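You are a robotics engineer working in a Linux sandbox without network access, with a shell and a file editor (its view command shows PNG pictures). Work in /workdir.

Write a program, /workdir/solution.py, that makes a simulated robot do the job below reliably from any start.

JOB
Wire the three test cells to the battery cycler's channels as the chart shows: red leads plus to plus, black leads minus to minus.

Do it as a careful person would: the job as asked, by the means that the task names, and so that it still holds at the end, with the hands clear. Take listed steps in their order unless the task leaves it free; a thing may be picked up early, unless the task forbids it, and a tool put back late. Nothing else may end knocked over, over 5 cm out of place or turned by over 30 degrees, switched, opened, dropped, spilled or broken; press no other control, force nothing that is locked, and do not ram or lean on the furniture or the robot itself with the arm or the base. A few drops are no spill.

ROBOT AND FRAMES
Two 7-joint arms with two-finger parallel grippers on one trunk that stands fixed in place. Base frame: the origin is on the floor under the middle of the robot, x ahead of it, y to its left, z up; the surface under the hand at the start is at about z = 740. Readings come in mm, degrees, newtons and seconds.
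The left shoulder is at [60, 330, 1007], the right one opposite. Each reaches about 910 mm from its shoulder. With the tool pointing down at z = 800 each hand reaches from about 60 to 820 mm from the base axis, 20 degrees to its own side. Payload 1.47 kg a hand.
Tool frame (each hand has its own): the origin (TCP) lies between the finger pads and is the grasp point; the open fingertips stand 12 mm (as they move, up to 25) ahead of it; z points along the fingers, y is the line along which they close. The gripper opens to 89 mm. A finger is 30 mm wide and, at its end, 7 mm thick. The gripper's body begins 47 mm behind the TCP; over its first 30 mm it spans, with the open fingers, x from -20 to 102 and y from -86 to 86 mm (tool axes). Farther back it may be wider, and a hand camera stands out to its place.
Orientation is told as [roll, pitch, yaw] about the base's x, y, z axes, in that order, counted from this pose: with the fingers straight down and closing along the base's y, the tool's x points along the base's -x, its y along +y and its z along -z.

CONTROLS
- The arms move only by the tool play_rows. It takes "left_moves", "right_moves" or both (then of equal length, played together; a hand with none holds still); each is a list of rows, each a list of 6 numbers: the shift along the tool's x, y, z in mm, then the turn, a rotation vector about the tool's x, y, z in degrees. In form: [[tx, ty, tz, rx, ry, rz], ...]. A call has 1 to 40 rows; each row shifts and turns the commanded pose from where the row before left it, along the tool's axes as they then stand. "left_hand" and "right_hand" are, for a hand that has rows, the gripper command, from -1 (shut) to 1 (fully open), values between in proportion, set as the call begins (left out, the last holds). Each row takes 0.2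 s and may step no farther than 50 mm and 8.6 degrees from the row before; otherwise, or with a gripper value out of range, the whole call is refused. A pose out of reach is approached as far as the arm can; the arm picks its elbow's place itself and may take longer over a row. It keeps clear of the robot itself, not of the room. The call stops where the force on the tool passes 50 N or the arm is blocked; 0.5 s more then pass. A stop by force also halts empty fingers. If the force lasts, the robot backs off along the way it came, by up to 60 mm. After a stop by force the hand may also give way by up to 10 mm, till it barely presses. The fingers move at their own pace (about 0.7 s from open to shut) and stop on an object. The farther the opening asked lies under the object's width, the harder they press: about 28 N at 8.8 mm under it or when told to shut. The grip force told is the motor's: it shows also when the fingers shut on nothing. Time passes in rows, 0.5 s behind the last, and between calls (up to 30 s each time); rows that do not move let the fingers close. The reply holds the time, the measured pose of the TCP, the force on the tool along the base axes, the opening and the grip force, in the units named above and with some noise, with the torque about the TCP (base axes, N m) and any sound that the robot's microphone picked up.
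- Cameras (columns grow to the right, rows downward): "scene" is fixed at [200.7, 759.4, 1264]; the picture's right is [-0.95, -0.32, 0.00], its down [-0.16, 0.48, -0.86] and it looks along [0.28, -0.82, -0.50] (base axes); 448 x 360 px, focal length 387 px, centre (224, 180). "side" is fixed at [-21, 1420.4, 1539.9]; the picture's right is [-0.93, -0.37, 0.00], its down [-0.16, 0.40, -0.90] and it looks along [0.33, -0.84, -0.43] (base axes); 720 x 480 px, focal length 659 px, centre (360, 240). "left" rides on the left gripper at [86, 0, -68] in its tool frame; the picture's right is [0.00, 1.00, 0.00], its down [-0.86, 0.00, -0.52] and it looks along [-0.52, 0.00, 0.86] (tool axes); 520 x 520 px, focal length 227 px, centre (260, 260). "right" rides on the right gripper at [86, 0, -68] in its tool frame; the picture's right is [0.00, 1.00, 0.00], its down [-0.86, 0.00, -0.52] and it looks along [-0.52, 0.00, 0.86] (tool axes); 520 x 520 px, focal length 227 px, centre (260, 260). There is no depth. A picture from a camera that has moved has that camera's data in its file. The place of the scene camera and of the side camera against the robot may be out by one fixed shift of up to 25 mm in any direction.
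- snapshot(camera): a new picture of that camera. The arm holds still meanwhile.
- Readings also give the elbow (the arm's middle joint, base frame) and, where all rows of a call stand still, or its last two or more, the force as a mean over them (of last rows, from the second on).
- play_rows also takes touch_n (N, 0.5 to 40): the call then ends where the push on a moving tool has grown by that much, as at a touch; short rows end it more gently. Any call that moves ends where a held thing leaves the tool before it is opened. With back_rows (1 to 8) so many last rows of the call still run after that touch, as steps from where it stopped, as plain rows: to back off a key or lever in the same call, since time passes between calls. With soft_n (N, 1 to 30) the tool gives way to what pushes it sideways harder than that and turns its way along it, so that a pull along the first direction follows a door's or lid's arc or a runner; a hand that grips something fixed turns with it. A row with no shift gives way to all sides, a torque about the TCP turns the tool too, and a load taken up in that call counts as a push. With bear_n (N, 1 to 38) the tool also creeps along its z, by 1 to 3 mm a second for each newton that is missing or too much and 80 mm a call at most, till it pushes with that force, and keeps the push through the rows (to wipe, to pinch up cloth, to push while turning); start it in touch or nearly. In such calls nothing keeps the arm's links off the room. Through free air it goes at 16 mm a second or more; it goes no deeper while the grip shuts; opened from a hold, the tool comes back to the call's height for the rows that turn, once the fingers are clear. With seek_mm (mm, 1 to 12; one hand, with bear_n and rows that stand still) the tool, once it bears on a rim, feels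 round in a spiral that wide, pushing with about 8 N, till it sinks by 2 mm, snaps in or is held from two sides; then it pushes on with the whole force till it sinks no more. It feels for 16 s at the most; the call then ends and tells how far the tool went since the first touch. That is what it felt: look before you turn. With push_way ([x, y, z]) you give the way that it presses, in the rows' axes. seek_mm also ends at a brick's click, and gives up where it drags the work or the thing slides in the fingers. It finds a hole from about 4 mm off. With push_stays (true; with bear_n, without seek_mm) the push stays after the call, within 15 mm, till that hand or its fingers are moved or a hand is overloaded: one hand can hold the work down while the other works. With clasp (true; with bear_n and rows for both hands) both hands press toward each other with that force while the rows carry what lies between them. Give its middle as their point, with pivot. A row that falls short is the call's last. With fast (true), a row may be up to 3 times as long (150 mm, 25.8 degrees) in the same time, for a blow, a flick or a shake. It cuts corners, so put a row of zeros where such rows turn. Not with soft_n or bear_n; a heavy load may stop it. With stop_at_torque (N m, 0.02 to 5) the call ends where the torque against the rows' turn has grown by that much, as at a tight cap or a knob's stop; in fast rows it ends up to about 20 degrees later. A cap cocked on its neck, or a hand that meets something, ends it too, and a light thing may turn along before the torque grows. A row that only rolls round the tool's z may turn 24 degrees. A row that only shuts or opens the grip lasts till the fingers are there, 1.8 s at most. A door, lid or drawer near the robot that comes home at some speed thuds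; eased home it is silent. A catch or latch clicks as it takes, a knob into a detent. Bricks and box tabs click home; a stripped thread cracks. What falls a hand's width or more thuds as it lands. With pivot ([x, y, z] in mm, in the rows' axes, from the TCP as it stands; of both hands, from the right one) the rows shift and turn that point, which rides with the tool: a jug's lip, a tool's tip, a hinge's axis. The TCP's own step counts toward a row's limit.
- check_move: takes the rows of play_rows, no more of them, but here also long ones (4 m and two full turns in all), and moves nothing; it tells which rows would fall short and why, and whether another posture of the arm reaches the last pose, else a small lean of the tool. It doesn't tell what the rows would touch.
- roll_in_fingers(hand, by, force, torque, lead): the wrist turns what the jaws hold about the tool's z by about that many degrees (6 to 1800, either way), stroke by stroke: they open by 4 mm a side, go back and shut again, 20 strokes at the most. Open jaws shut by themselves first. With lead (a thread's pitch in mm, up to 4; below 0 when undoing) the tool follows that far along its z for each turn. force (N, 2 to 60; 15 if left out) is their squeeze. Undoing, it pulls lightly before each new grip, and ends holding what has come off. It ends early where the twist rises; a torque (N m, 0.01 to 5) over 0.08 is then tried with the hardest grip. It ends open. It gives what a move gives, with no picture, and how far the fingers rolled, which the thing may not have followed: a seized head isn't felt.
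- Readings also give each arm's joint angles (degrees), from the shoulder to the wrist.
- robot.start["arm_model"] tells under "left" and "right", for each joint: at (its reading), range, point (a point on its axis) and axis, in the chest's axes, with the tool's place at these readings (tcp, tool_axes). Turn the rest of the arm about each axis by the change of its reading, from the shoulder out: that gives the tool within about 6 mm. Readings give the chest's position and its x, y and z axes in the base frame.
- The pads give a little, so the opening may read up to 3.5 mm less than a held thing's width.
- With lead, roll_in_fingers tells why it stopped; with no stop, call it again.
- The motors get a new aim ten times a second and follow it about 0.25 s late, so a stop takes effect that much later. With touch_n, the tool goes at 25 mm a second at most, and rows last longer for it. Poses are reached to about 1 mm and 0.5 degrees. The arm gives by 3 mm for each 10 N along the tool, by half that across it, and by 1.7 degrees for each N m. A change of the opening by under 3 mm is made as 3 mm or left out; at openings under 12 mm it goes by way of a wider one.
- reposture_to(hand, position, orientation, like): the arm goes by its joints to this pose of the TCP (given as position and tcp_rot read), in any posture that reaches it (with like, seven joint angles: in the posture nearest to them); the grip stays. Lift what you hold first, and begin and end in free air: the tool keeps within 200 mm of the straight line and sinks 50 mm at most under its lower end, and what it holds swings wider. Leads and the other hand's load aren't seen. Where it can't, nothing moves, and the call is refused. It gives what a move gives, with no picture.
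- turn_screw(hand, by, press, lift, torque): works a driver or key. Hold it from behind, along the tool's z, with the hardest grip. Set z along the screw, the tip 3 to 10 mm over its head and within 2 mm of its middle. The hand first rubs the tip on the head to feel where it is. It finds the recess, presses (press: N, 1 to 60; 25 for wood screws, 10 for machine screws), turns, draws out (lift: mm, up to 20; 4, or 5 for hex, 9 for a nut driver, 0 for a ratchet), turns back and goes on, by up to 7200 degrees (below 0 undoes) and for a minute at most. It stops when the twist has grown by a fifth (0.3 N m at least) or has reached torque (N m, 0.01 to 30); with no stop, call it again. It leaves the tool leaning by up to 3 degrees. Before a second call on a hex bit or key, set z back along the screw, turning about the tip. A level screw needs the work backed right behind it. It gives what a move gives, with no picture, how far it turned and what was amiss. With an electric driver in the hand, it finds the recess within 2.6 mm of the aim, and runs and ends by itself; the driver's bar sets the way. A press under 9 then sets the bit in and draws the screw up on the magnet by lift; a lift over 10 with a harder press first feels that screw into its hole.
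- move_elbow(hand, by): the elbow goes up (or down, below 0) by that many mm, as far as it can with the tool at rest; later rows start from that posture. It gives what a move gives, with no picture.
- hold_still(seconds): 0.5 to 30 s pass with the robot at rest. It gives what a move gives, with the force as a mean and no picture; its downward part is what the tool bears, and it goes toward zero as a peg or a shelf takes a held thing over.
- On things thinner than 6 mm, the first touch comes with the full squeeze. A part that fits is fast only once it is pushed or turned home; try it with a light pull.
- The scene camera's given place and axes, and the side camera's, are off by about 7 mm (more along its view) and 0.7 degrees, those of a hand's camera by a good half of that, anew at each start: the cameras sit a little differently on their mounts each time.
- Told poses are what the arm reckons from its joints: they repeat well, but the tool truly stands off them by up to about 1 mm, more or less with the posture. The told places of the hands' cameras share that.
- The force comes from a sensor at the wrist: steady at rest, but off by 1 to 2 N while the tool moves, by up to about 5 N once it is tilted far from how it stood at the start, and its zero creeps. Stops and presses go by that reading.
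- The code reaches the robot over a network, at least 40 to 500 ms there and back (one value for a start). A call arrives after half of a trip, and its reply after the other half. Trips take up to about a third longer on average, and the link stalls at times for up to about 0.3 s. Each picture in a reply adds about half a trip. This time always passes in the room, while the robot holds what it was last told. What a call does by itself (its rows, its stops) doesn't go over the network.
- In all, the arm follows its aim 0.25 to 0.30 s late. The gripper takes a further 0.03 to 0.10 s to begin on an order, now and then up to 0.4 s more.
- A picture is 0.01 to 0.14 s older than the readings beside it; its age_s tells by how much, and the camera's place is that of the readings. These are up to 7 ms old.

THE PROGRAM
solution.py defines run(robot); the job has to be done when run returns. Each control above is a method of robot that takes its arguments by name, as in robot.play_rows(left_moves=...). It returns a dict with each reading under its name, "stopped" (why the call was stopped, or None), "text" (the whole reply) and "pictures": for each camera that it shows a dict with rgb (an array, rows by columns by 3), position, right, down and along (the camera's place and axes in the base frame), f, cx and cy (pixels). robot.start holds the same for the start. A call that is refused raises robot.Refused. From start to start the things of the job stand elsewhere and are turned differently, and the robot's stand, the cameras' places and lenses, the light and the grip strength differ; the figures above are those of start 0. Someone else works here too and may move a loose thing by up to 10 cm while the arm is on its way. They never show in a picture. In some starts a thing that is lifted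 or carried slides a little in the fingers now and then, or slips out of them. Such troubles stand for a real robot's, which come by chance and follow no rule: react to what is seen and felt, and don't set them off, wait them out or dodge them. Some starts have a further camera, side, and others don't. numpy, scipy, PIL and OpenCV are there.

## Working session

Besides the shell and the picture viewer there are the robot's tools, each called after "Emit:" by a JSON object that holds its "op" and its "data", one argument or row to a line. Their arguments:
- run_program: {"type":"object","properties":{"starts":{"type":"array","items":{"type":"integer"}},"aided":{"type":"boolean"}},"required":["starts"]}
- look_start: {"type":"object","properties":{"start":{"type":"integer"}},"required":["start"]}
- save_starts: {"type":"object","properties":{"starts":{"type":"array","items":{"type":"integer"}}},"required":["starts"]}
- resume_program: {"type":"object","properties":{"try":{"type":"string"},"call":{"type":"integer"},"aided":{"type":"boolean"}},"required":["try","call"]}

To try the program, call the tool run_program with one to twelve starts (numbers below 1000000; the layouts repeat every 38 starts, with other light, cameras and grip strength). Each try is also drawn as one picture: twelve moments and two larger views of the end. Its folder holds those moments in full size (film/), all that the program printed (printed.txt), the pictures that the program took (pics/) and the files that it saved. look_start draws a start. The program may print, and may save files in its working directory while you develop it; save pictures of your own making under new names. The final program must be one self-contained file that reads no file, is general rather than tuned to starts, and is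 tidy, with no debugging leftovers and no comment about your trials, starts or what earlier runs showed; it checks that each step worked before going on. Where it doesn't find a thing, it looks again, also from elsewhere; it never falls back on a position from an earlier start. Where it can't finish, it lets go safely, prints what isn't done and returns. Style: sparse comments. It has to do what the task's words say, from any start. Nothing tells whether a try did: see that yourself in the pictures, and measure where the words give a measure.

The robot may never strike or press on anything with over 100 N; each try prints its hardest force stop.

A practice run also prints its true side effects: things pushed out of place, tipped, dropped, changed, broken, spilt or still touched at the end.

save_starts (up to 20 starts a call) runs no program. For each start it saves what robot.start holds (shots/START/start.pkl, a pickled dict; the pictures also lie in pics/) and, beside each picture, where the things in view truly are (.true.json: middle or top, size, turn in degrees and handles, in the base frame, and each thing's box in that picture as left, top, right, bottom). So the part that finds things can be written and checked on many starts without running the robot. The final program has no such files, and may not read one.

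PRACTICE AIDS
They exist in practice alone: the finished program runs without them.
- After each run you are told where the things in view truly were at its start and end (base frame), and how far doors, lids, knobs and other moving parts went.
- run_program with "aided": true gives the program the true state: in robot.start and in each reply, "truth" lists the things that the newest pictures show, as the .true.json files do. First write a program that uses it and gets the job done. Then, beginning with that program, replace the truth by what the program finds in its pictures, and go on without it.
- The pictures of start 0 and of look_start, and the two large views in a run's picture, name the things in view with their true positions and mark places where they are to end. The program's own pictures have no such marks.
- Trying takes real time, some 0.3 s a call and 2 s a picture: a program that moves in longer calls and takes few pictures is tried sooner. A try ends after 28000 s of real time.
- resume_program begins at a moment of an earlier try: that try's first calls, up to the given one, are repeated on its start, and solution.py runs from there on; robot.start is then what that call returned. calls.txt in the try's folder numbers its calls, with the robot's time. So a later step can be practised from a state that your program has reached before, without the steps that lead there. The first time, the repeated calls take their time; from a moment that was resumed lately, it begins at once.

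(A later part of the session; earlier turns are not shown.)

View /workdir/view/m.png

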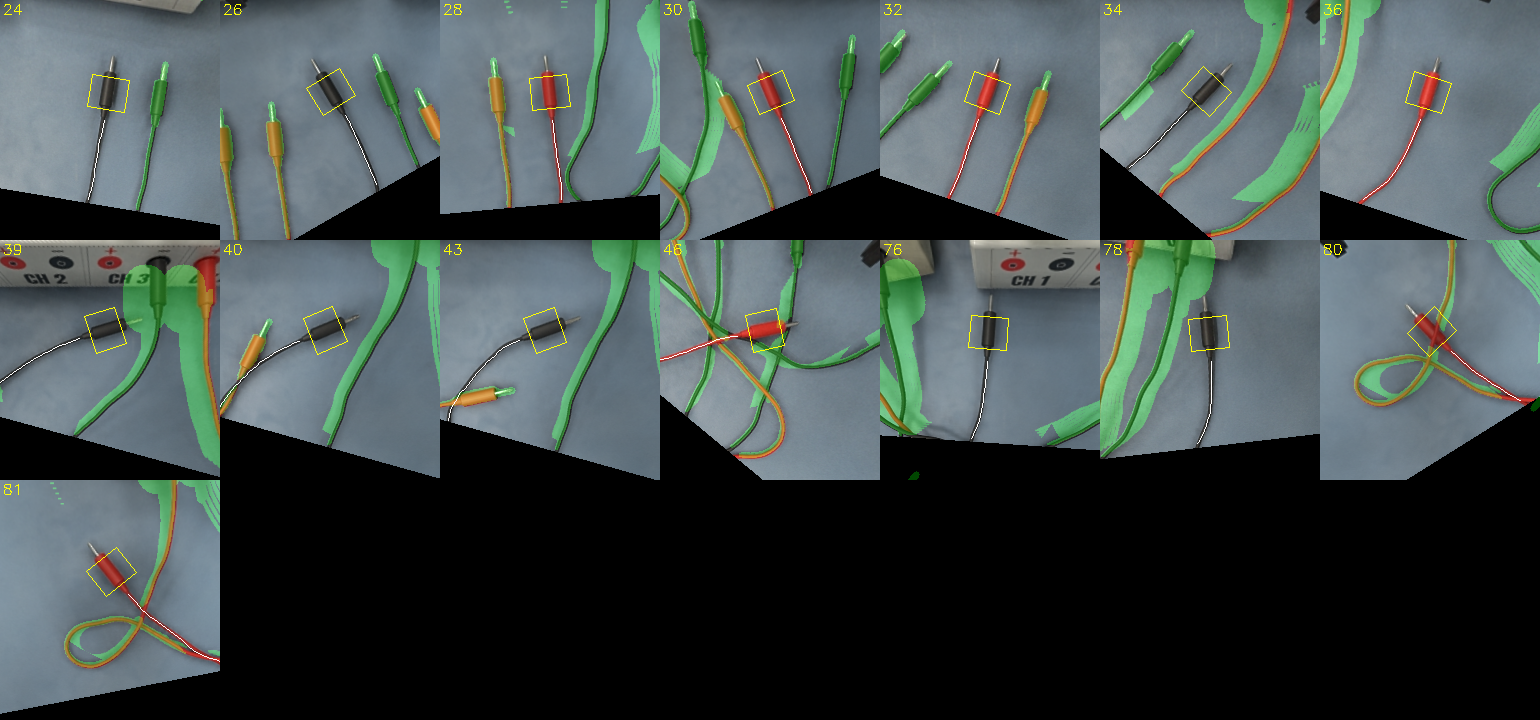

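```bash
cd /workdir && wc -l dev/*.py solution.py && cat dev/build.sh && cat dev/p1_vision.py
```

```text
    35 dev/base.py
    32 dev/cal0.py
    47 dev/cal1.py
    15 dev/crop.py
    47 dev/dbg.py
    41 dev/e1.py
    17 dev/e2.py
    26 dev/e3.py
    13 dev/e4.py
    20 dev/e5.py
   107 dev/e6.py
    10 dev/e7.py
    43 dev/e8.py
    53 dev/e9.py
    31 dev/ik.py
    16 dev/ld.py
     5 dev/maps.py
    16 dev/mont.py
   303 dev/p1_vision.py
   186 dev/p2_plugs.py
    67 dev/p2b_chart.py
   187 dev/p3_motion.py
    44 dev/p3a_linkage.py
    69 dev/p4_plan.py
   402 dev/p5_job.py
    42 dev/pinv.py
     5 dev/scenes.py
    15 dev/show.py
  1019 dev/sol_012.py
    26 dev/t1.py
    13 dev/t10.py
    18 dev/t11.py
    19 dev/t12.py
    21 dev/t13.py
    33 dev/t14.py
    13 dev/t15.py
    39 dev/t16.py
     5 dev/t17.py
    20 dev/t18.py
     6 dev/t19.py
    15 dev/t2.py
    15 dev/t3.py
    20 dev/t4.py
    25 dev/t5.py
    22 dev/t6.py
     8 dev/t7.py
    15 dev/t8.py
    15 dev/t9.py
  1261 solution.py
  4522 total
cd /workdir
if [ "$1" = final ]; then cat dev/p1_vision.py dev/p2_plugs.py dev/p2b_chart.py dev/p3_motion.py dev/p4_plan.py dev/p5_job.py | grep -v '#DBG' > solution.py
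else cat dev/p1_vision.py dev/p2_plugs.py dev/p2b_chart.py dev/p3_motion.py dev/dbg.py dev/p4_plan.py dev/p5_job.py > solution.py; fi
python3 -c "import ast;ast.parse(open('/workdir/solution.py').read())"
"""Wires the test cells to the cycler's channels as the chart shows.

Lengths are in mm, angles in degrees, forces in N; places are in the base frame.
"""
import itertools

import cv2
import numpy as np
from scipy import ndimage
from scipy.optimize import least_squares, linear_sum_assignment
from scipy.spatial.transform import Rotation

UP = np.array([0.0, 0.0, 1.0])
TABLE_Z = 740.0
SOCKET_Z = 790.0
SOCKET_PITCH = 38.0
DISC_RADIUS = 9.4
RING_RADIUS = 2.85
PLUG_Z = TABLE_Z + 6.5
FINGERTIP_ROW = 288
CHART_LEAN = np.radians(30.0)
RED, BLACK = "red", "black"

BARREL_WIDTH = 12.7
PIN_TIP = 35.0
CORD_LENGTH = 450.0
GRIP_BACK = 4.0
PIN_LANE = (18, 42, 9)

GRASP_Z = TABLE_Z + 26.2
CARRY_Z = TABLE_Z + 110.0
HOVER_Z = TABLE_Z + 140.0
LOOKOUT_Z = TABLE_Z + 190.0
ARM_REACH = 700.0
OPENING = 20.0
GUARD = 6.0
AIM_HIGH = 0.7
MAX_FAILURES = 6

# The left arm's resting pose; the right arm's is its mirror image, with the same joint angles.
HOME_PLACE, HOME_YAW = np.array([540.0, 400.0, 960.0]), 40.0
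HOME_JOINTS = np.array([-86.0, 27.0, 88.0, 114.0, -29.0, 68.0, -127.0])


def heading(yaw):
    return np.array([np.cos(np.radians(yaw)), np.sin(np.radians(yaw)), 0.0])


def yaw_of(vector):
    return float(np.degrees(np.arctan2(vector[1], vector[0])))


def wrap(angle):
    return (angle + 180.0) % 360.0 - 180.0


def tool_axes(roll=0.0, pitch=0.0, yaw=0.0):
    return Rotation.from_euler("xyz", [roll, pitch, yaw], degrees=True).as_matrix() @ np.diag([-1.0, 1.0, -1.0])


def turned(rotation_vector):
    return Rotation.from_rotvec(rotation_vector, degrees=True).as_matrix()


def redness(rgb):
    return (rgb[..., 0] - rgb[..., 1:].max(-1)) / (rgb.max(-1) + 10.0)


def warmth(rgb):
    return np.log((rgb[..., 0] + 5.0) / (rgb[..., 2] + 5.0))


class Camera:
    """Where a hand's camera sits in the tool frame: as told, plus a measured correction."""

    def __init__(self, picture, position, axes):
        self.offset = axes.T @ (picture["position"] - position)
        told = axes.T @ np.column_stack([picture["right"], picture["down"], picture["along"]])
        self.axes = Rotation.from_matrix(told).as_matrix()
        self.f = picture["f"]
        self.centre = np.array([picture["cx"], picture["cy"]]) - 0.5
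        self.correction = np.zeros(6)

    def mount(self):
        return self.offset + self.axes @ self.correction[:3], self.axes @ turned(self.correction[3:])


class View:
    """A hand camera's picture, with the tool's pose and opening when it was taken."""

    def __init__(self, rgb, camera, position, axes, width):
        self.rgb = np.asarray(rgb, np.float32)
        self.camera, self.position, self.axes, self.width = camera, position, axes, width

    def eye(self):
        offset, axes = self.camera.mount()
        return self.position + self.axes @ offset, self.axes @ axes

    def project(self, points):
        origin, axes = self.eye()
        local = (np.asarray(points) - origin) @ axes
        return self.camera.f * local[..., :2] / np.maximum(local[..., 2:], 1e-3) + self.camera.centre

    def sample(self, points, image=None, outside=np.nan):
        image = self.rgb if image is None else image
        uv = np.clip(self.project(points), -9.0, 9999.0).astype(np.float32)
        flat = uv.reshape(-1, 2)
        padded = np.pad(flat, ((0, -len(flat) % 1024), (0, 0))).reshape(-1, 1024, 2)
        values = cv2.remap(image, padded, None, cv2.INTER_LINEAR, borderValue=(outside,) * 4)
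        return values.reshape(-1, *image.shape[2:])[:len(flat)].reshape(uv.shape[:-1] + image.shape[2:])


# ---------------------------------------------------------------- sockets

class Panel:
    """A box's row of sockets: plus, minus, plus, ... from the left; yaw points into the box."""

    def __init__(self, count, pose):
        self.count, self.pose = count, np.array(pose, float)

    @property
    def yaw(self):
        return self.pose[3]

    def point(self, right, up=0.0, out=0.0):
        right, up, out = (np.asarray(a, float)[..., None] for a in (right, up, out))
        return self.pose[:3] + right * heading(self.yaw - 90) + up * UP - out * heading(self.yaw)

    def offset(self, index):
        return (index - (self.count - 1) / 2) * SOCKET_PITCH

    def socket(self, index):
        return self.point(self.offset(index))

    def covers(self, points, margin=0.0):
        """Whether places lie within the box, or behind it."""
        offsets = points - self.pose[:3]
        half_width = self.count * SOCKET_PITCH / 2 + 20.0
        return (offsets @ heading(self.yaw) > -margin) & (np.abs(offsets @ heading(self.yaw + 90)) < half_width + margin)


def disc_scores(view, centres, yaw):
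    """How much each place looks like the middle of a red, and of a black, disc on a light face."""
    turn = np.radians([0, 50, 130, 180, 225, 270, 315])
    ring = np.cos(turn)[:, None] * heading(yaw - 90) + np.sin(turn)[:, None] * UP
    inner = view.sample(centres[..., None, :] + 0.65 * DISC_RADIUS * ring)
    outer = view.sample(centres[..., None, :] + 1.4 * DISC_RADIUS * ring)
    contrast = (outer[..., 1] - inner[..., 1]) / (outer[..., 1].mean(-1, keepdims=True) + 10.0)
    score = np.nan_to_num((contrast.mean(-1) + contrast.min(-1)) / 2).clip(0)
    red = np.nan_to_num(redness(inner).mean(-1) / 0.3).clip(0, 1)
    return score * red, score * (1 - red)


def find_panels(view):
    """The left holder, the cycler and the right holder, or None unless all three show."""
    step, corner = 2.0, np.array([400.0, -650.0])
    xs, ys = np.meshgrid(np.arange(corner[0], 850, step), np.arange(corner[1], 650, step), indexing="ij")
    maps = disc_scores(view, np.dstack([xs, ys, np.full_like(xs, SOCKET_Z)]), 0.0)
    maps = [ndimage.grey_dilation(m, size=3) for m in maps]
    peaks = np.argwhere((maps[0] == ndimage.maximum_filter(maps[0], 9)) & (maps[0] > 0.15))
    seeds = peaks[np.argsort(-maps[0][tuple(peaks.T)])[:400]] * step + corner
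    panels = []
    for count in (8, 4, 4):
        best = (0.0, None)
        for yaw, scale, first in itertools.product(range(-36, 37, 2), (0.96, 0.98, 1.0, 1.02, 1.04), (0, 2)):
            along = (np.arange(count) - first) * SOCKET_PITCH * scale
            places = seeds[:, None] + along[:, None] * heading(yaw - 90)[:2]
            cells = ((places - corner) / step).T
            score = np.mean([ndimage.map_coordinates(maps[i % 2], cells[:, i], order=1) for i in range(count)], 0)
            if len(score) and score.max() > best[0]:
                best = (score.max(), [*places[score.argmax()].mean(0), SOCKET_Z, yaw])
        if best[0] < 0.25:
            return None
        panels.append(Panel(count, best[1]))
        across = (np.dstack([xs, ys]) - panels[-1].pose[:2]) @ heading(panels[-1].yaw - 90)[:2]
        for m in maps:
            m[np.abs(across) < (count + 1) * SOCKET_PITCH / 2] = 0
    panels.sort(key=lambda p: -p.pose[1])
    return panels if panels[1].count == 8 else None


def measure_socket(view, panel, index, reach):
    """The pixel of a socket's middle, from its disc's rim, or None if too little of it shows."""
    centre = np.array([panel.offset(index), 0.0])
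    sight = view.eye()[0] - panel.socket(index)
    distance = np.linalg.norm(sight)
    if distance > 480 or -sight @ heading(panel.yaw) < 0.35 * distance:
        return None
    if reach > 2:
        right, up = np.meshgrid(*[np.arange(-reach, reach + 0.1, 1.0)] * 2)
        score = disc_scores(view, panel.point(centre[0] + right, up), panel.yaw)[index % 2]
        score = cv2.GaussianBlur(score, (0, 0), 1.5)
        if score.max() < 0.2:
            return None
        centre += [right.flat[score.argmax()], up.flat[score.argmax()]]
    turn = np.linspace(0, 2 * np.pi, 48, endpoint=False)
    rays = np.column_stack([np.cos(turn), np.sin(turn)])
    radii = DISC_RADIUS + np.arange(-3.5, 3.51, 0.25)
    for _ in range(3):
        spots = centre + rays[:, None] * radii[:, None]
        colours = view.sample(panel.point(spots[..., 0], spots[..., 1]))
        green = colours[..., 1]
        inner, outer = green[:, :5].mean(1), green[:, -5:].mean(1)
        light = np.percentile(np.nan_to_num(outer), 75)
        good = (outer > 0.8 * light) & (inner < 0.7 * outer)
        good &= (redness(colours[:, :5]).mean(1) > 0.2) == (index % 2 == 0)
        if good.sum() < 28:
            return None
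        share = (outer[good, None] - green[good]) / (outer - inner)[good, None]
        rim = radii[0] - 0.125 + 0.25 * share.sum(1) - DISC_RADIUS
        design = np.column_stack([rays[good], np.ones(good.sum())])
        keep = np.ones(len(rim), bool)
        for limit in (1.5, 0.8, 0.5):
            fit = np.linalg.lstsq(design[keep], rim[keep], rcond=None)[0]
            keep = np.abs(rim - design @ fit) < limit
            if keep.sum() < 26:
                return None
        centre = centre + fit[:2]
    if abs(fit[2]) > 1.2:
        return None
    return view.project(panel.point(*centre))


def socket_sightings(views, panels, reach):
    sightings = []
    for view, panel in itertools.product(views, panels):
        found = {i: measure_socket(view, panel, i, reach) for i in range(panel.count)}
        found = {i: uv for i, uv in found.items() if uv is not None}
        if found:
            sightings.append((view, panel, np.array(list(found)), np.array(list(found.values()))))
    return sightings


def calibrate(camera, views, panels):
    """Fits the camera's mount and the panels to the sockets seen; returns the median miss in pixels."""
    prior = np.concatenate([np.zeros(6)] + [p.pose for p in panels])
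    spread = np.array([5, 5, 10, 0.5, 0.5, 0.5] + [30, 30, 0.5, 10] * len(panels))

    def misses(x):
        camera.correction = x[:6].copy()
        for k, panel in enumerate(panels):
            panel.pose = x[6 + 4 * k:10 + 4 * k].copy()
        pixels = [(view.project(panel.socket(i)) - uv).ravel() for view, panel, i, uv in sightings]
        return np.concatenate(pixels + [0.15 * (x - prior) / spread])

    x = prior.copy()
    x[:6] = camera.correction
    for reach in (16, 8, 0):
        sightings = socket_sightings(views, panels, reach)
        if sum(len(s[2]) for s in sightings) < 12:
            return np.inf
        x = least_squares(misses, x, loss="soft_l1", f_scale=0.3, x_scale=spread).x
        left = misses(x)[:-len(x)]
    return float(np.median(np.abs(left)))


def refit(panel, view, indices):
    """Corrects a panel's place from these of its sockets; returns the ones that showed."""
    prior = panel.pose.copy()

    def misses(x):
        panel.pose = prior + [x[0], x[1], 0.0, x[2]]
        pixels = view.project(panel.socket(np.array(list(found)))) - list(found.values())
        return np.r_[pixels.ravel(), 0.3 * x / [10.0, 10.0, 1.0]]

    for reach in (12, 0):
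        found = {i: measure_socket(view, panel, i, reach) for i in indices}
        found = {i: uv for i, uv in found.items() if uv is not None}
        if not found or np.abs(misses(least_squares(misses, np.zeros(3), loss="soft_l1", f_scale=0.5).x)).max() > 2:
            panel.pose = prior
            return []
    return list(found)


def find_bore(view, panel, index):
    """Where a socket is, from a close view of its metal ring, or None unless that shows near its place."""
    turn = np.radians(np.arange(0, 360, 22.5))
    rays = np.cos(turn)[:, None] * heading(panel.yaw - 90) + np.sin(turn)[:, None] * UP
    right, out = np.meshgrid(*[np.arange(-8, 8.1, 0.2)] * 2)
    centres = panel.point(panel.offset(index) + right, 0.0, out)
    hole, ring, disc = (view.sample(centres[..., None, :] + (RING_RADIUS + more) * rays, outside=0) for more in (-1.4, 0, 1.5))
    score = np.log((ring[..., 1] + 5) / (np.maximum(hole, disc)[..., 1] + 5)).clip(-0.2, 0.5).mean(-1)
    best = score > score.max() - 0.03
    if score.max() > 0.22 and (redness(disc[best]).mean() > 0.2) == (index % 2 == 0):
        return centres[best].mean(0)
    return None


def looks_empty(view, panel, index):
    """Whether the light face shows where the barrel of a plug in this socket would hide it."""
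    middle, beside = (view.sample(panel.point(panel.offset(index) + np.c_[aside], 0.0, np.arange(8, 13)))[..., 1]
                      for aside in (np.arange(-5, 6), [-14, 14]))
    return np.percentile(middle, 35) > 0.76 * np.percentile(beside, 75)


def table_end(view, sign):
    """How far to the left (sign 1) or right (-1) the table top shows; a wall may stand just beyond."""
    xs, ys = np.meshgrid(np.arange(300, 800, 5.0), np.arange(250, 1000, 5.0))
    points = np.dstack([xs, sign * ys, np.full_like(xs, TABLE_Z)])
    tint = warmth(view.sample(points))
    below = np.linalg.norm((points - view.eye()[0])[..., :2], axis=-1) < 90
    bare = np.abs(tint - np.nanmedian(tint[below])) < 0.12
    return ys[bare.sum(1) >= 12, 0].max(initial=0.0)
```

```bash
cd /workdir && cat dev/p2_plugs.py dev/p4_plan.py dev/dbg.py
```

```text
# ---------------------------------------------------------------- plugs

class Plug:
    """A plug lying on the table: the middle of its barrel, and the way its pin points."""

    def __init__(self, colour, centre, yaw, score=1.0):
        self.colour, self.centre, self.yaw, self.score = colour, np.array([*centre[:2], PLUG_Z]), wrap(yaw), score
        self.tried = []

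    def point(self, ahead, left=0.0):
        ahead, left = (np.asarray(a, float)[..., None] for a in (ahead, left))
        return self.centre + ahead * heading(self.yaw) + left * heading(self.yaw + 90)


def distinct(plugs):
    """The best sighting of each plug, best first."""
    kept = []
    for plug in sorted(plugs, key=lambda p: -p.score):
        if all(np.linalg.norm(other.point([-12, 0, 12]) - plug.centre, axis=1).min() > 10 for other in kept):
            kept.append(plug)
    return kept


def plug_pattern():
    """Points on and round a plug, as (ahead, left), with weights that sum to 1 on a plug of one colour."""
    parts = [(np.arange(-15.5, 16, 2.2), [-5, -2.5, 0, 2.5, 5], 1.0),
             (np.arange(-15.5, 16, 2.2), [-10, -8, 8, 10], -0.5),
             ([19, 21, 23], [-5.5, -3.5, 3.5, 5.5], -0.4),
             ([20, 23, 26, 29, 32], [0], -0.1),
             ([-19, -21, -23], [-2, 0, 2], 0.3),
             ([-26, -29, -32], [0], 0.2),
             ([-21, -24, -27, -30], [-6, 6], -0.5)]
    points = [list(itertools.product(ahead, left)) for ahead, left, _ in parts]
    return np.concatenate(points), np.concatenate([[w / len(p)] * len(p) for p, (_, _, w) in zip(points, parts)])


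class TableMap:
    """The table round a view's camera from straight above, at 1 mm a cell: where red and black things are."""

    def __init__(self, view, panels, reach=240):
        self.view = view
        self.corner = view.eye()[0][:2] - reach
        cells = np.stack(np.meshgrid(*[np.arange(2 * reach)] * 2, indexing="ij"), -1)
        points = np.dstack([cells + self.corner, np.full(cells.shape[:2], PLUG_Z)])
        rgb = view.sample(points)
        self.seen = ~np.isnan(rgb[..., 0]) & (view.project(points)[..., 1] < FINGERTIP_ROW)
        for panel in panels:
            self.seen &= ~panel.covers(points, margin=2.0)
        rgb[~self.seen] = 0
        rgb = cv2.GaussianBlur(rgb, (0, 0), 0.6)
        shade = rgb[..., 1:].mean(-1) + 5.0
        table = ndimage.grey_closing(ndimage.median_filter(shade, 5), size=31)
        tint = warmth(rgb)
        tint -= np.median(tint[self.seen] if self.seen.any() else 0)
        self.bare = self.seen & (np.abs(tint) < 0.15)
        self.solid = ((0.62 - shade / table + tint.clip(0, 0.22)) / 0.2).clip(0, 1) * self.seen
        red = ((redness(rgb) - 0.08) / 0.17).clip(0, 1)
        self.maps = {RED: self.solid * red, BLACK: self.solid * (1 - red)}

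    def at(self, image, points):
        cells = np.moveaxis(np.asarray(points)[..., :2] - self.corner, -1, 0)
        return ndimage.map_coordinates(image, cells, output=np.float32, order=1)

    def best_fits(self, colour, centres, yaws):
        """For each centre, the best score of the plug pattern and its yaw."""
        pattern, weights = plug_pattern()
        turned_patterns = np.array([pattern @ [heading(yaw)[:2], heading(yaw + 90)[:2]] for yaw in yaws])
        scores = self.at(self.maps[colour], centres[:, None, None] + turned_patterns) @ weights - 0.5
        return scores.max(1), np.asarray(yaws)[scores.argmax(1)]

    def plugs(self):
        found = []
        for colour, image in self.maps.items():
            thick = ndimage.uniform_filter(image, 7)[::3, ::3] > 0.8
            seeds = (np.argwhere(thick) * 3 + self.corner)[:3000]
            scores, yaws = self.best_fits(colour, seeds, np.arange(0, 360, 12.0))
            while len(seeds) and scores.max() > 0.35:
                centre, yaw = seeds[scores.argmax()], yaws[scores.argmax()]
                scores[np.linalg.norm(seeds - centre, axis=1) < 8] = 0
                for step in (1.0, 0.4):
                    near = centre + step * np.array(list(itertools.product(range(-3, 4), repeat=2)))
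                    score, turn = self.best_fits(colour, near, yaw + 2 * step * np.arange(-4, 5))
                    best = score > score.max() - 0.01
                    centre, yaw = near[best].mean(0), turn[best].mean()
                found.append(Plug(colour, centre, yaw, score.max()))
        return [plug for plug in distinct(found) if plug.score > 0.45 and self.shows(plug)]

    def shows(self, plug):
        """Whether a plug there would lie on the table and show whole, too steeply for its shadow to blur its outline."""
        sight = plug.centre - self.view.eye()[0]
        steep = abs(sight @ heading(plug.yaw + 90)) < -0.6 * sight[2] and np.linalg.norm(sight[:2]) < -0.85 * sight[2]
        on_table = self.at(self.bare, plug.point(*np.meshgrid(np.arange(-20, 21, 2), np.arange(-20, 21, 2)))).mean() > 0.3
        return steep and on_table and self.at(self.seen, plug.point([-32, -32, 20, 20], [-8, 8, -8, 8])).min() > 0.9

    def cord(self, plug, length=130.0, step=5.0):
        """The plug's cord as far as it shows, traced back from the plug as (point, yaw toward the plug)."""
        point, yaw, path = plug.point(-27.0), plug.yaw, []
        turns = np.arange(-24.0, 25.0, 3.0)
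        for _ in range(int(length / step)):
            rays = point - np.array([heading(yaw + turn) for turn in turns])[:, None] * np.arange(3.0, 14.0)[:, None]
            beside = 2.0 * np.array([heading(yaw + turn + 90) for turn in turns])[:, None]
            own = (2 * self.at(self.maps[plug.colour], rays) + self.at(self.solid, rays + beside)
                   + self.at(self.solid, rays - beside) + self.at(self.solid, rays)).mean(1) / 5
            if own.max() < 0.25:
                break
            yaw += turns[np.argmax(own - 0.1 * (turns / 24) ** 2)]
            point = point - step * heading(yaw)
            if np.linalg.norm(point - plug.centre) < 30:
                break
            path.append((point, yaw))
        return path

    def draw(self, image, points, thickness, value):
        cells = np.rint(np.asarray(points)[:, 1::-1] - self.corner[::-1]).astype(np.int32)
        cv2.polylines(image, [cells], False, value, thickness)

    def clutter(self, plug, others, filled):
        """Where a finger coming down might meet anything but this plug and its own cord.

        One picture doesn't tell a cord's height, so near filled sockets it counts at every height it may hang at.
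        """
        foreign = (self.solid > 0.6).astype(np.uint8)
        self.draw(foreign, [plug.point(-27), *[point for point, _ in self.cord(plug)]], 11, 0)
        foreign |= self.solid - self.maps[plug.colour] > 0.6
        self.draw(foreign, plug.point([-13, 9]), 22, 0)
        self.draw(foreign, plug.point([-27, 32]), 11, 0)
        foreign = cv2.morphologyEx(foreign, cv2.MORPH_OPEN, np.ones((2, 2), np.uint8)).astype(np.float32)
        clutter, eye = foreign.copy(), self.view.eye()[0]
        for other in others:
            self.draw(foreign, other.point([-22, 24]), 18, 0)
        hanging = np.zeros(foreign.shape, np.uint8)
        for socket in filled:
            self.draw(hanging, socket.point([0, 60]), 330, 1)
        for z in np.arange(PLUG_Z + 7, SOCKET_Z, 7):
            scale = (eye[2] - z) / (eye[2] - PLUG_Z)
            shift = (1 - scale) * (eye[:2] - self.corner)[::-1]
            raised = cv2.warpAffine(foreign, np.column_stack([scale * np.eye(2), shift]), foreign.shape)
            clutter = np.maximum(clutter, raised * hanging)
        for other in others:
            self.draw(clutter, other.point([-27, 34]), 5, 1)
        for socket in filled:
            self.draw(clutter, socket.point([0, 25]), 44, 1)
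            self.draw(clutter, socket.point([0, 60]), 8, 1)
        return clutter

    def overlap(self, image, places, yaw, *areas):
        """How many square mm of the image lie in these (rear, front, half width) areas, set at each place."""
        spots = np.concatenate([np.mgrid[rear:front + 0.1:2, -half:half + 0.1:2].reshape(2, -1).T for rear, front, half in areas])
        return 4 * self.at(image, np.asarray(places)[..., None, :] + spots @ [heading(yaw), heading(yaw + 90)]).sum(-1)


class Hold:
    """A way to take a plug or its cord where that runs at the yaw `along`; the hand is turned by `skew` against it."""

    def __init__(self, place, along, skew, on_barrel=True, drawback=0.0):
        self.place, self.yaw, self.skew, self.on_barrel = place, along + skew, skew, on_barrel
        self.flip = 180.0 * (abs(skew) > 90)
        slant = abs(np.tan(np.radians(skew)))
        self.opening = (OPENING if on_barrel else 14.0) + 30 * slant
        self.drawback = drawback + 12 * slant + self.flip / 30

    def blockage(self, plug, table, clutter):
        """The clutter under the open fingers, and more where this hold has been tried already."""
        repeats = sum(np.linalg.norm(self.place - place) < 7 for place in plug.tried)
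        return table.overlap(clutter, self.place, self.yaw, (-16, 16, self.opening / 2 + 9)) + 60 * repeats

    def suits_plugging(self, plug):
        back = (plug.centre - self.place) @ heading(plug.yaw)
        return self.on_barrel and abs(self.skew) <= 20 and GRIP_BACK - 1 < back < 12

    def draws(self, plug):
        """Ways to draw the plug with this hold, as (where the hand goes, its turn, the plug afterwards)."""
        if self.on_barrel:
            yaw = wrap(self.yaw - self.flip)
            new_yaw, ahead = np.clip(yaw, -12, 12), (plug.centre - self.place) @ heading(plug.yaw)
            for way, length in itertools.product(range(0, 360, 15), (28, 40, 55, 75, 100, 140)):
                goal = self.place + length * heading(way)
                yield goal, new_yaw - yaw, Plug(plug.colour, goal + ahead * heading(new_yaw), new_yaw)
            return
        trail = plug.centre - self.place
        for way, length in itertools.product(range(-75, 76, 15), (55, 75, 100, 130)):
            goal = self.place - length * heading(yaw_of(trail) + way)
            new_yaw = yaw_of(plug.centre - goal)
            yield goal, 0.0, Plug(plug.colour, goal + np.linalg.norm(trail) * heading(new_yaw), new_yaw)


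# ---------------------------------------------------------------- leads and their order

class Socket:
    def __init__(self, panel, index, name):
        self.panel, self.index, self.name = panel, index, name
        self.plug, self.failures = None, 0

    def point(self, out=0.0):
        return self.panel.point(self.panel.offset(self.index), 0.0, out)


class Lead:
    """Two plugs on one cord, and the two sockets that they are to join."""

    def __init__(self, plugs, sockets):
        self.plugs, self.sockets = plugs, sockets
        self.bend = np.mean([plug.point(-CORD_LENGTH / 2) for plug in plugs], 0)

    def cord_after(self, socket, other_end):
        """Roughly how the cord will run once one plug is in this socket; other_end is a plug or a socket."""
        near = socket.point([44, 95])
        far = other_end.point([95, 44] if isinstance(other_end, Socket) else [-78, -27])
        bends = np.linspace((near[1] + far[0]) / 2, self.bend, 20)
        lengths = np.linalg.norm(bends - near[1], axis=1) + np.linalg.norm(bends - far[0], axis=1)
        corners = [*near, bends[np.abs(lengths + 102 - CORD_LENGTH).argmin()], *far]
        return np.concatenate([np.linspace(a, b, 12) for a, b in zip(corners, corners[1:])])[:, :2]


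def pair_up(plugs):
    """Splits plugs of one colour into the pairs that lie closest side by side."""
    def cost(order):
        return sum(np.linalg.norm(a.point([0, -60]) - b.point([0, -60])) for a, b in zip(order[::2], order[1::2]))

    best = min(itertools.permutations(plugs), key=cost)
    return sorted(zip(best[::2], best[1::2]), key=lambda pair: pair[0].centre[1] + pair[1].centre[1])


def next_step(leads):
    """The (plug, socket) to join next, so that as few cords as possible come to lie over loose plugs."""
    plugs = [plug for lead in leads for plug in lead.plugs]
    centres = np.array([plug.centre[:2] for plug in plugs])
    steps = []
    for lead in leads:
        for (plug, other), (socket, opposite) in itertools.product(*map(itertools.permutations, (lead.plugs, lead.sockets))):
            for second in (False, True):
                cord = lead.cord_after(socket, opposite if second else other)
                gaps = np.linalg.norm(centres[:, None] - cord, axis=2)
                gaps[plugs.index(other), len(cord) // 2:] = np.inf
                risks = dict(zip(plugs, 1 / (1 + (gaps.min(1) / 28) ** 4)))
                effort = np.linalg.norm(socket.point(17) - plug.centre) / 600
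                effort += not second and np.linalg.norm(socket.point(17) - other.centre) > 0.7 * CORD_LENGTH
                steps.append((plug, socket, (other, opposite), second, effort, risks))
    done = frozenset((socket.plug, socket) for lead in leads for socket in lead.sockets if socket.plug)
    beam, choice = {done: (0.0, None)}, None
    while beam:
        choice, following = min(beam.values(), key=lambda entry: entry[0])[1], {}
        for state, (cost, first) in beam.items():
            used = {thing for pair in state for thing in pair}
            for plug, socket, mate, second, effort, risks in steps:
                if plug in used or socket in used or socket.failures >= MAX_FAILURES or (mate in state) != second:
                    continue
                total = cost + effort + sum(risk for other, risk in risks.items() if other not in used and other is not plug)
                total += 0.0 if first else 5.0 * (socket.failures // 3)
                if total < following.get(state | {(plug, socket)}, (np.inf,))[0]:
                    following[state | {(plug, socket)}] = (total, first or (plug, socket))
        beam = dict(sorted(following.items(), key=lambda item: item[1][0])[:400])
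    return choice

# ---- development hooks
import pickle as _pk, sys as _sys
np.set_printoptions(precision=1, suppress=True, linewidth=200)
LOG, SCENES, TEXT = [], [], []
_look = Arm.look
def _look2(self, *a, **k):
    v = _look(self, *a, **k)
    tag = _sys._getframe(1).f_code.co_name
    if tag == 'look_down': tag = _sys._getframe(2).f_code.co_name
    LOG.append(dict(side=self.side, rgb=v.rgb.astype(np.uint8), position=v.position, axes=v.axes, width=v.width, cam=self.camera.__dict__, t=self.reply['time_s'], truth=self.reply.get('truth'), tag=tag))
    note('[pic %d %s %s t=%.0f]' % (len(LOG) - 1, self.side, tag, self.reply['time_s']))
    return v
Arm.look = _look2
def note(*a):
    TEXT.append(' '.join(str(np.round(x, 1)) if isinstance(x, (float, np.ndarray)) else str(x) for x in a))
def say(a, tag=''):
    r = a.reply; h = a.side
    note(tag, r['time_s'], h[0], r[h + '_position'], r[h + '_tcp_rot'], 'F', r[h + '_contact_force'], 'M', r[h + '_moment'], 'w', r[h + '_width'], r[h + '_gripper_force'], *[l[:150] for l in r['text'].split('\n') if not l.startswith(('left_', 'right_', 'chest', 'time_s')) and 'allow a turn' not in l])
def scene(robot):
    SCENES.append(robot.snapshot(camera='scene')['pictures']['scene']['rgb'])
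def dump(extra=None):
    _pk.dump((LOG, extra), open('log.pkl', 'wb'))
    _pk.dump(SCENES, open('scenes.pkl', 'wb'))
    open('notes.txt', 'w').write('\n'.join(TEXT) + '\n')
def keep(table, clutter, plug):
    X = np.stack(np.meshgrid(*[np.arange(len(clutter))] * 2, indexing='ij'), -1) + table.corner
    rgb = np.nan_to_num(table.view.sample(np.dstack([X, np.full(X.shape[:2], PLUG_Z)])))
    rgb[..., 1] += 70 * clutter
    rgb = np.ascontiguousarray(rgb.clip(0, 255).astype(np.uint8))
    table.draw(rgb, plug.point(np.array([-20, 12, 12, -20, -20]), np.array([19, 19, -19, -19, 19])), 1, (255, 255, 0))
    c = table.cord(plug)
    if c: table.draw(rgb, [p for p, _ in c], 1, (255, 255, 255))
    i, j = (plug.centre[:2] - table.corner).astype(int)
    im = np.pad(rgb, ((200, 200), (200, 200), (0, 0)))[i + 50:i + 290, j + 90:j + 310][::-1, ::-1].copy()
    cv2.putText(im, str(len(LOG) - 1), (2, 14), 0, .5, (255, 255, 0), 1)
    SCENES.append(im)
def final(job):
    dump([p.pose for p in job.panels])
    print('shifts', sum(t.startswith('SHIFT') for t in TEXT), 'alarms', sum(t.startswith(('ALARM', 'NO WAY', 'REFUSED')) for t in TEXT), 'bad', sum(t.startswith('BAD') for t in TEXT), 'pics', len(LOG), 'margin', round(MARGIN[0]))
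MARGIN = [999.0]
def watch(a):
    t = a.reply['text']
    m = a.room - a.sign * a.linkage.pose(a.read('joint angles'))[3][1]
    if a.room > HOME_PLACE[1] + 131: MARGIN[0] = min(MARGIN[0], m)
    if 'leant' in t or 'out of reach' in t or 'blocked' in t:
        say(a, 'ALARM ' + str(a.read('joint angles').round()))
```

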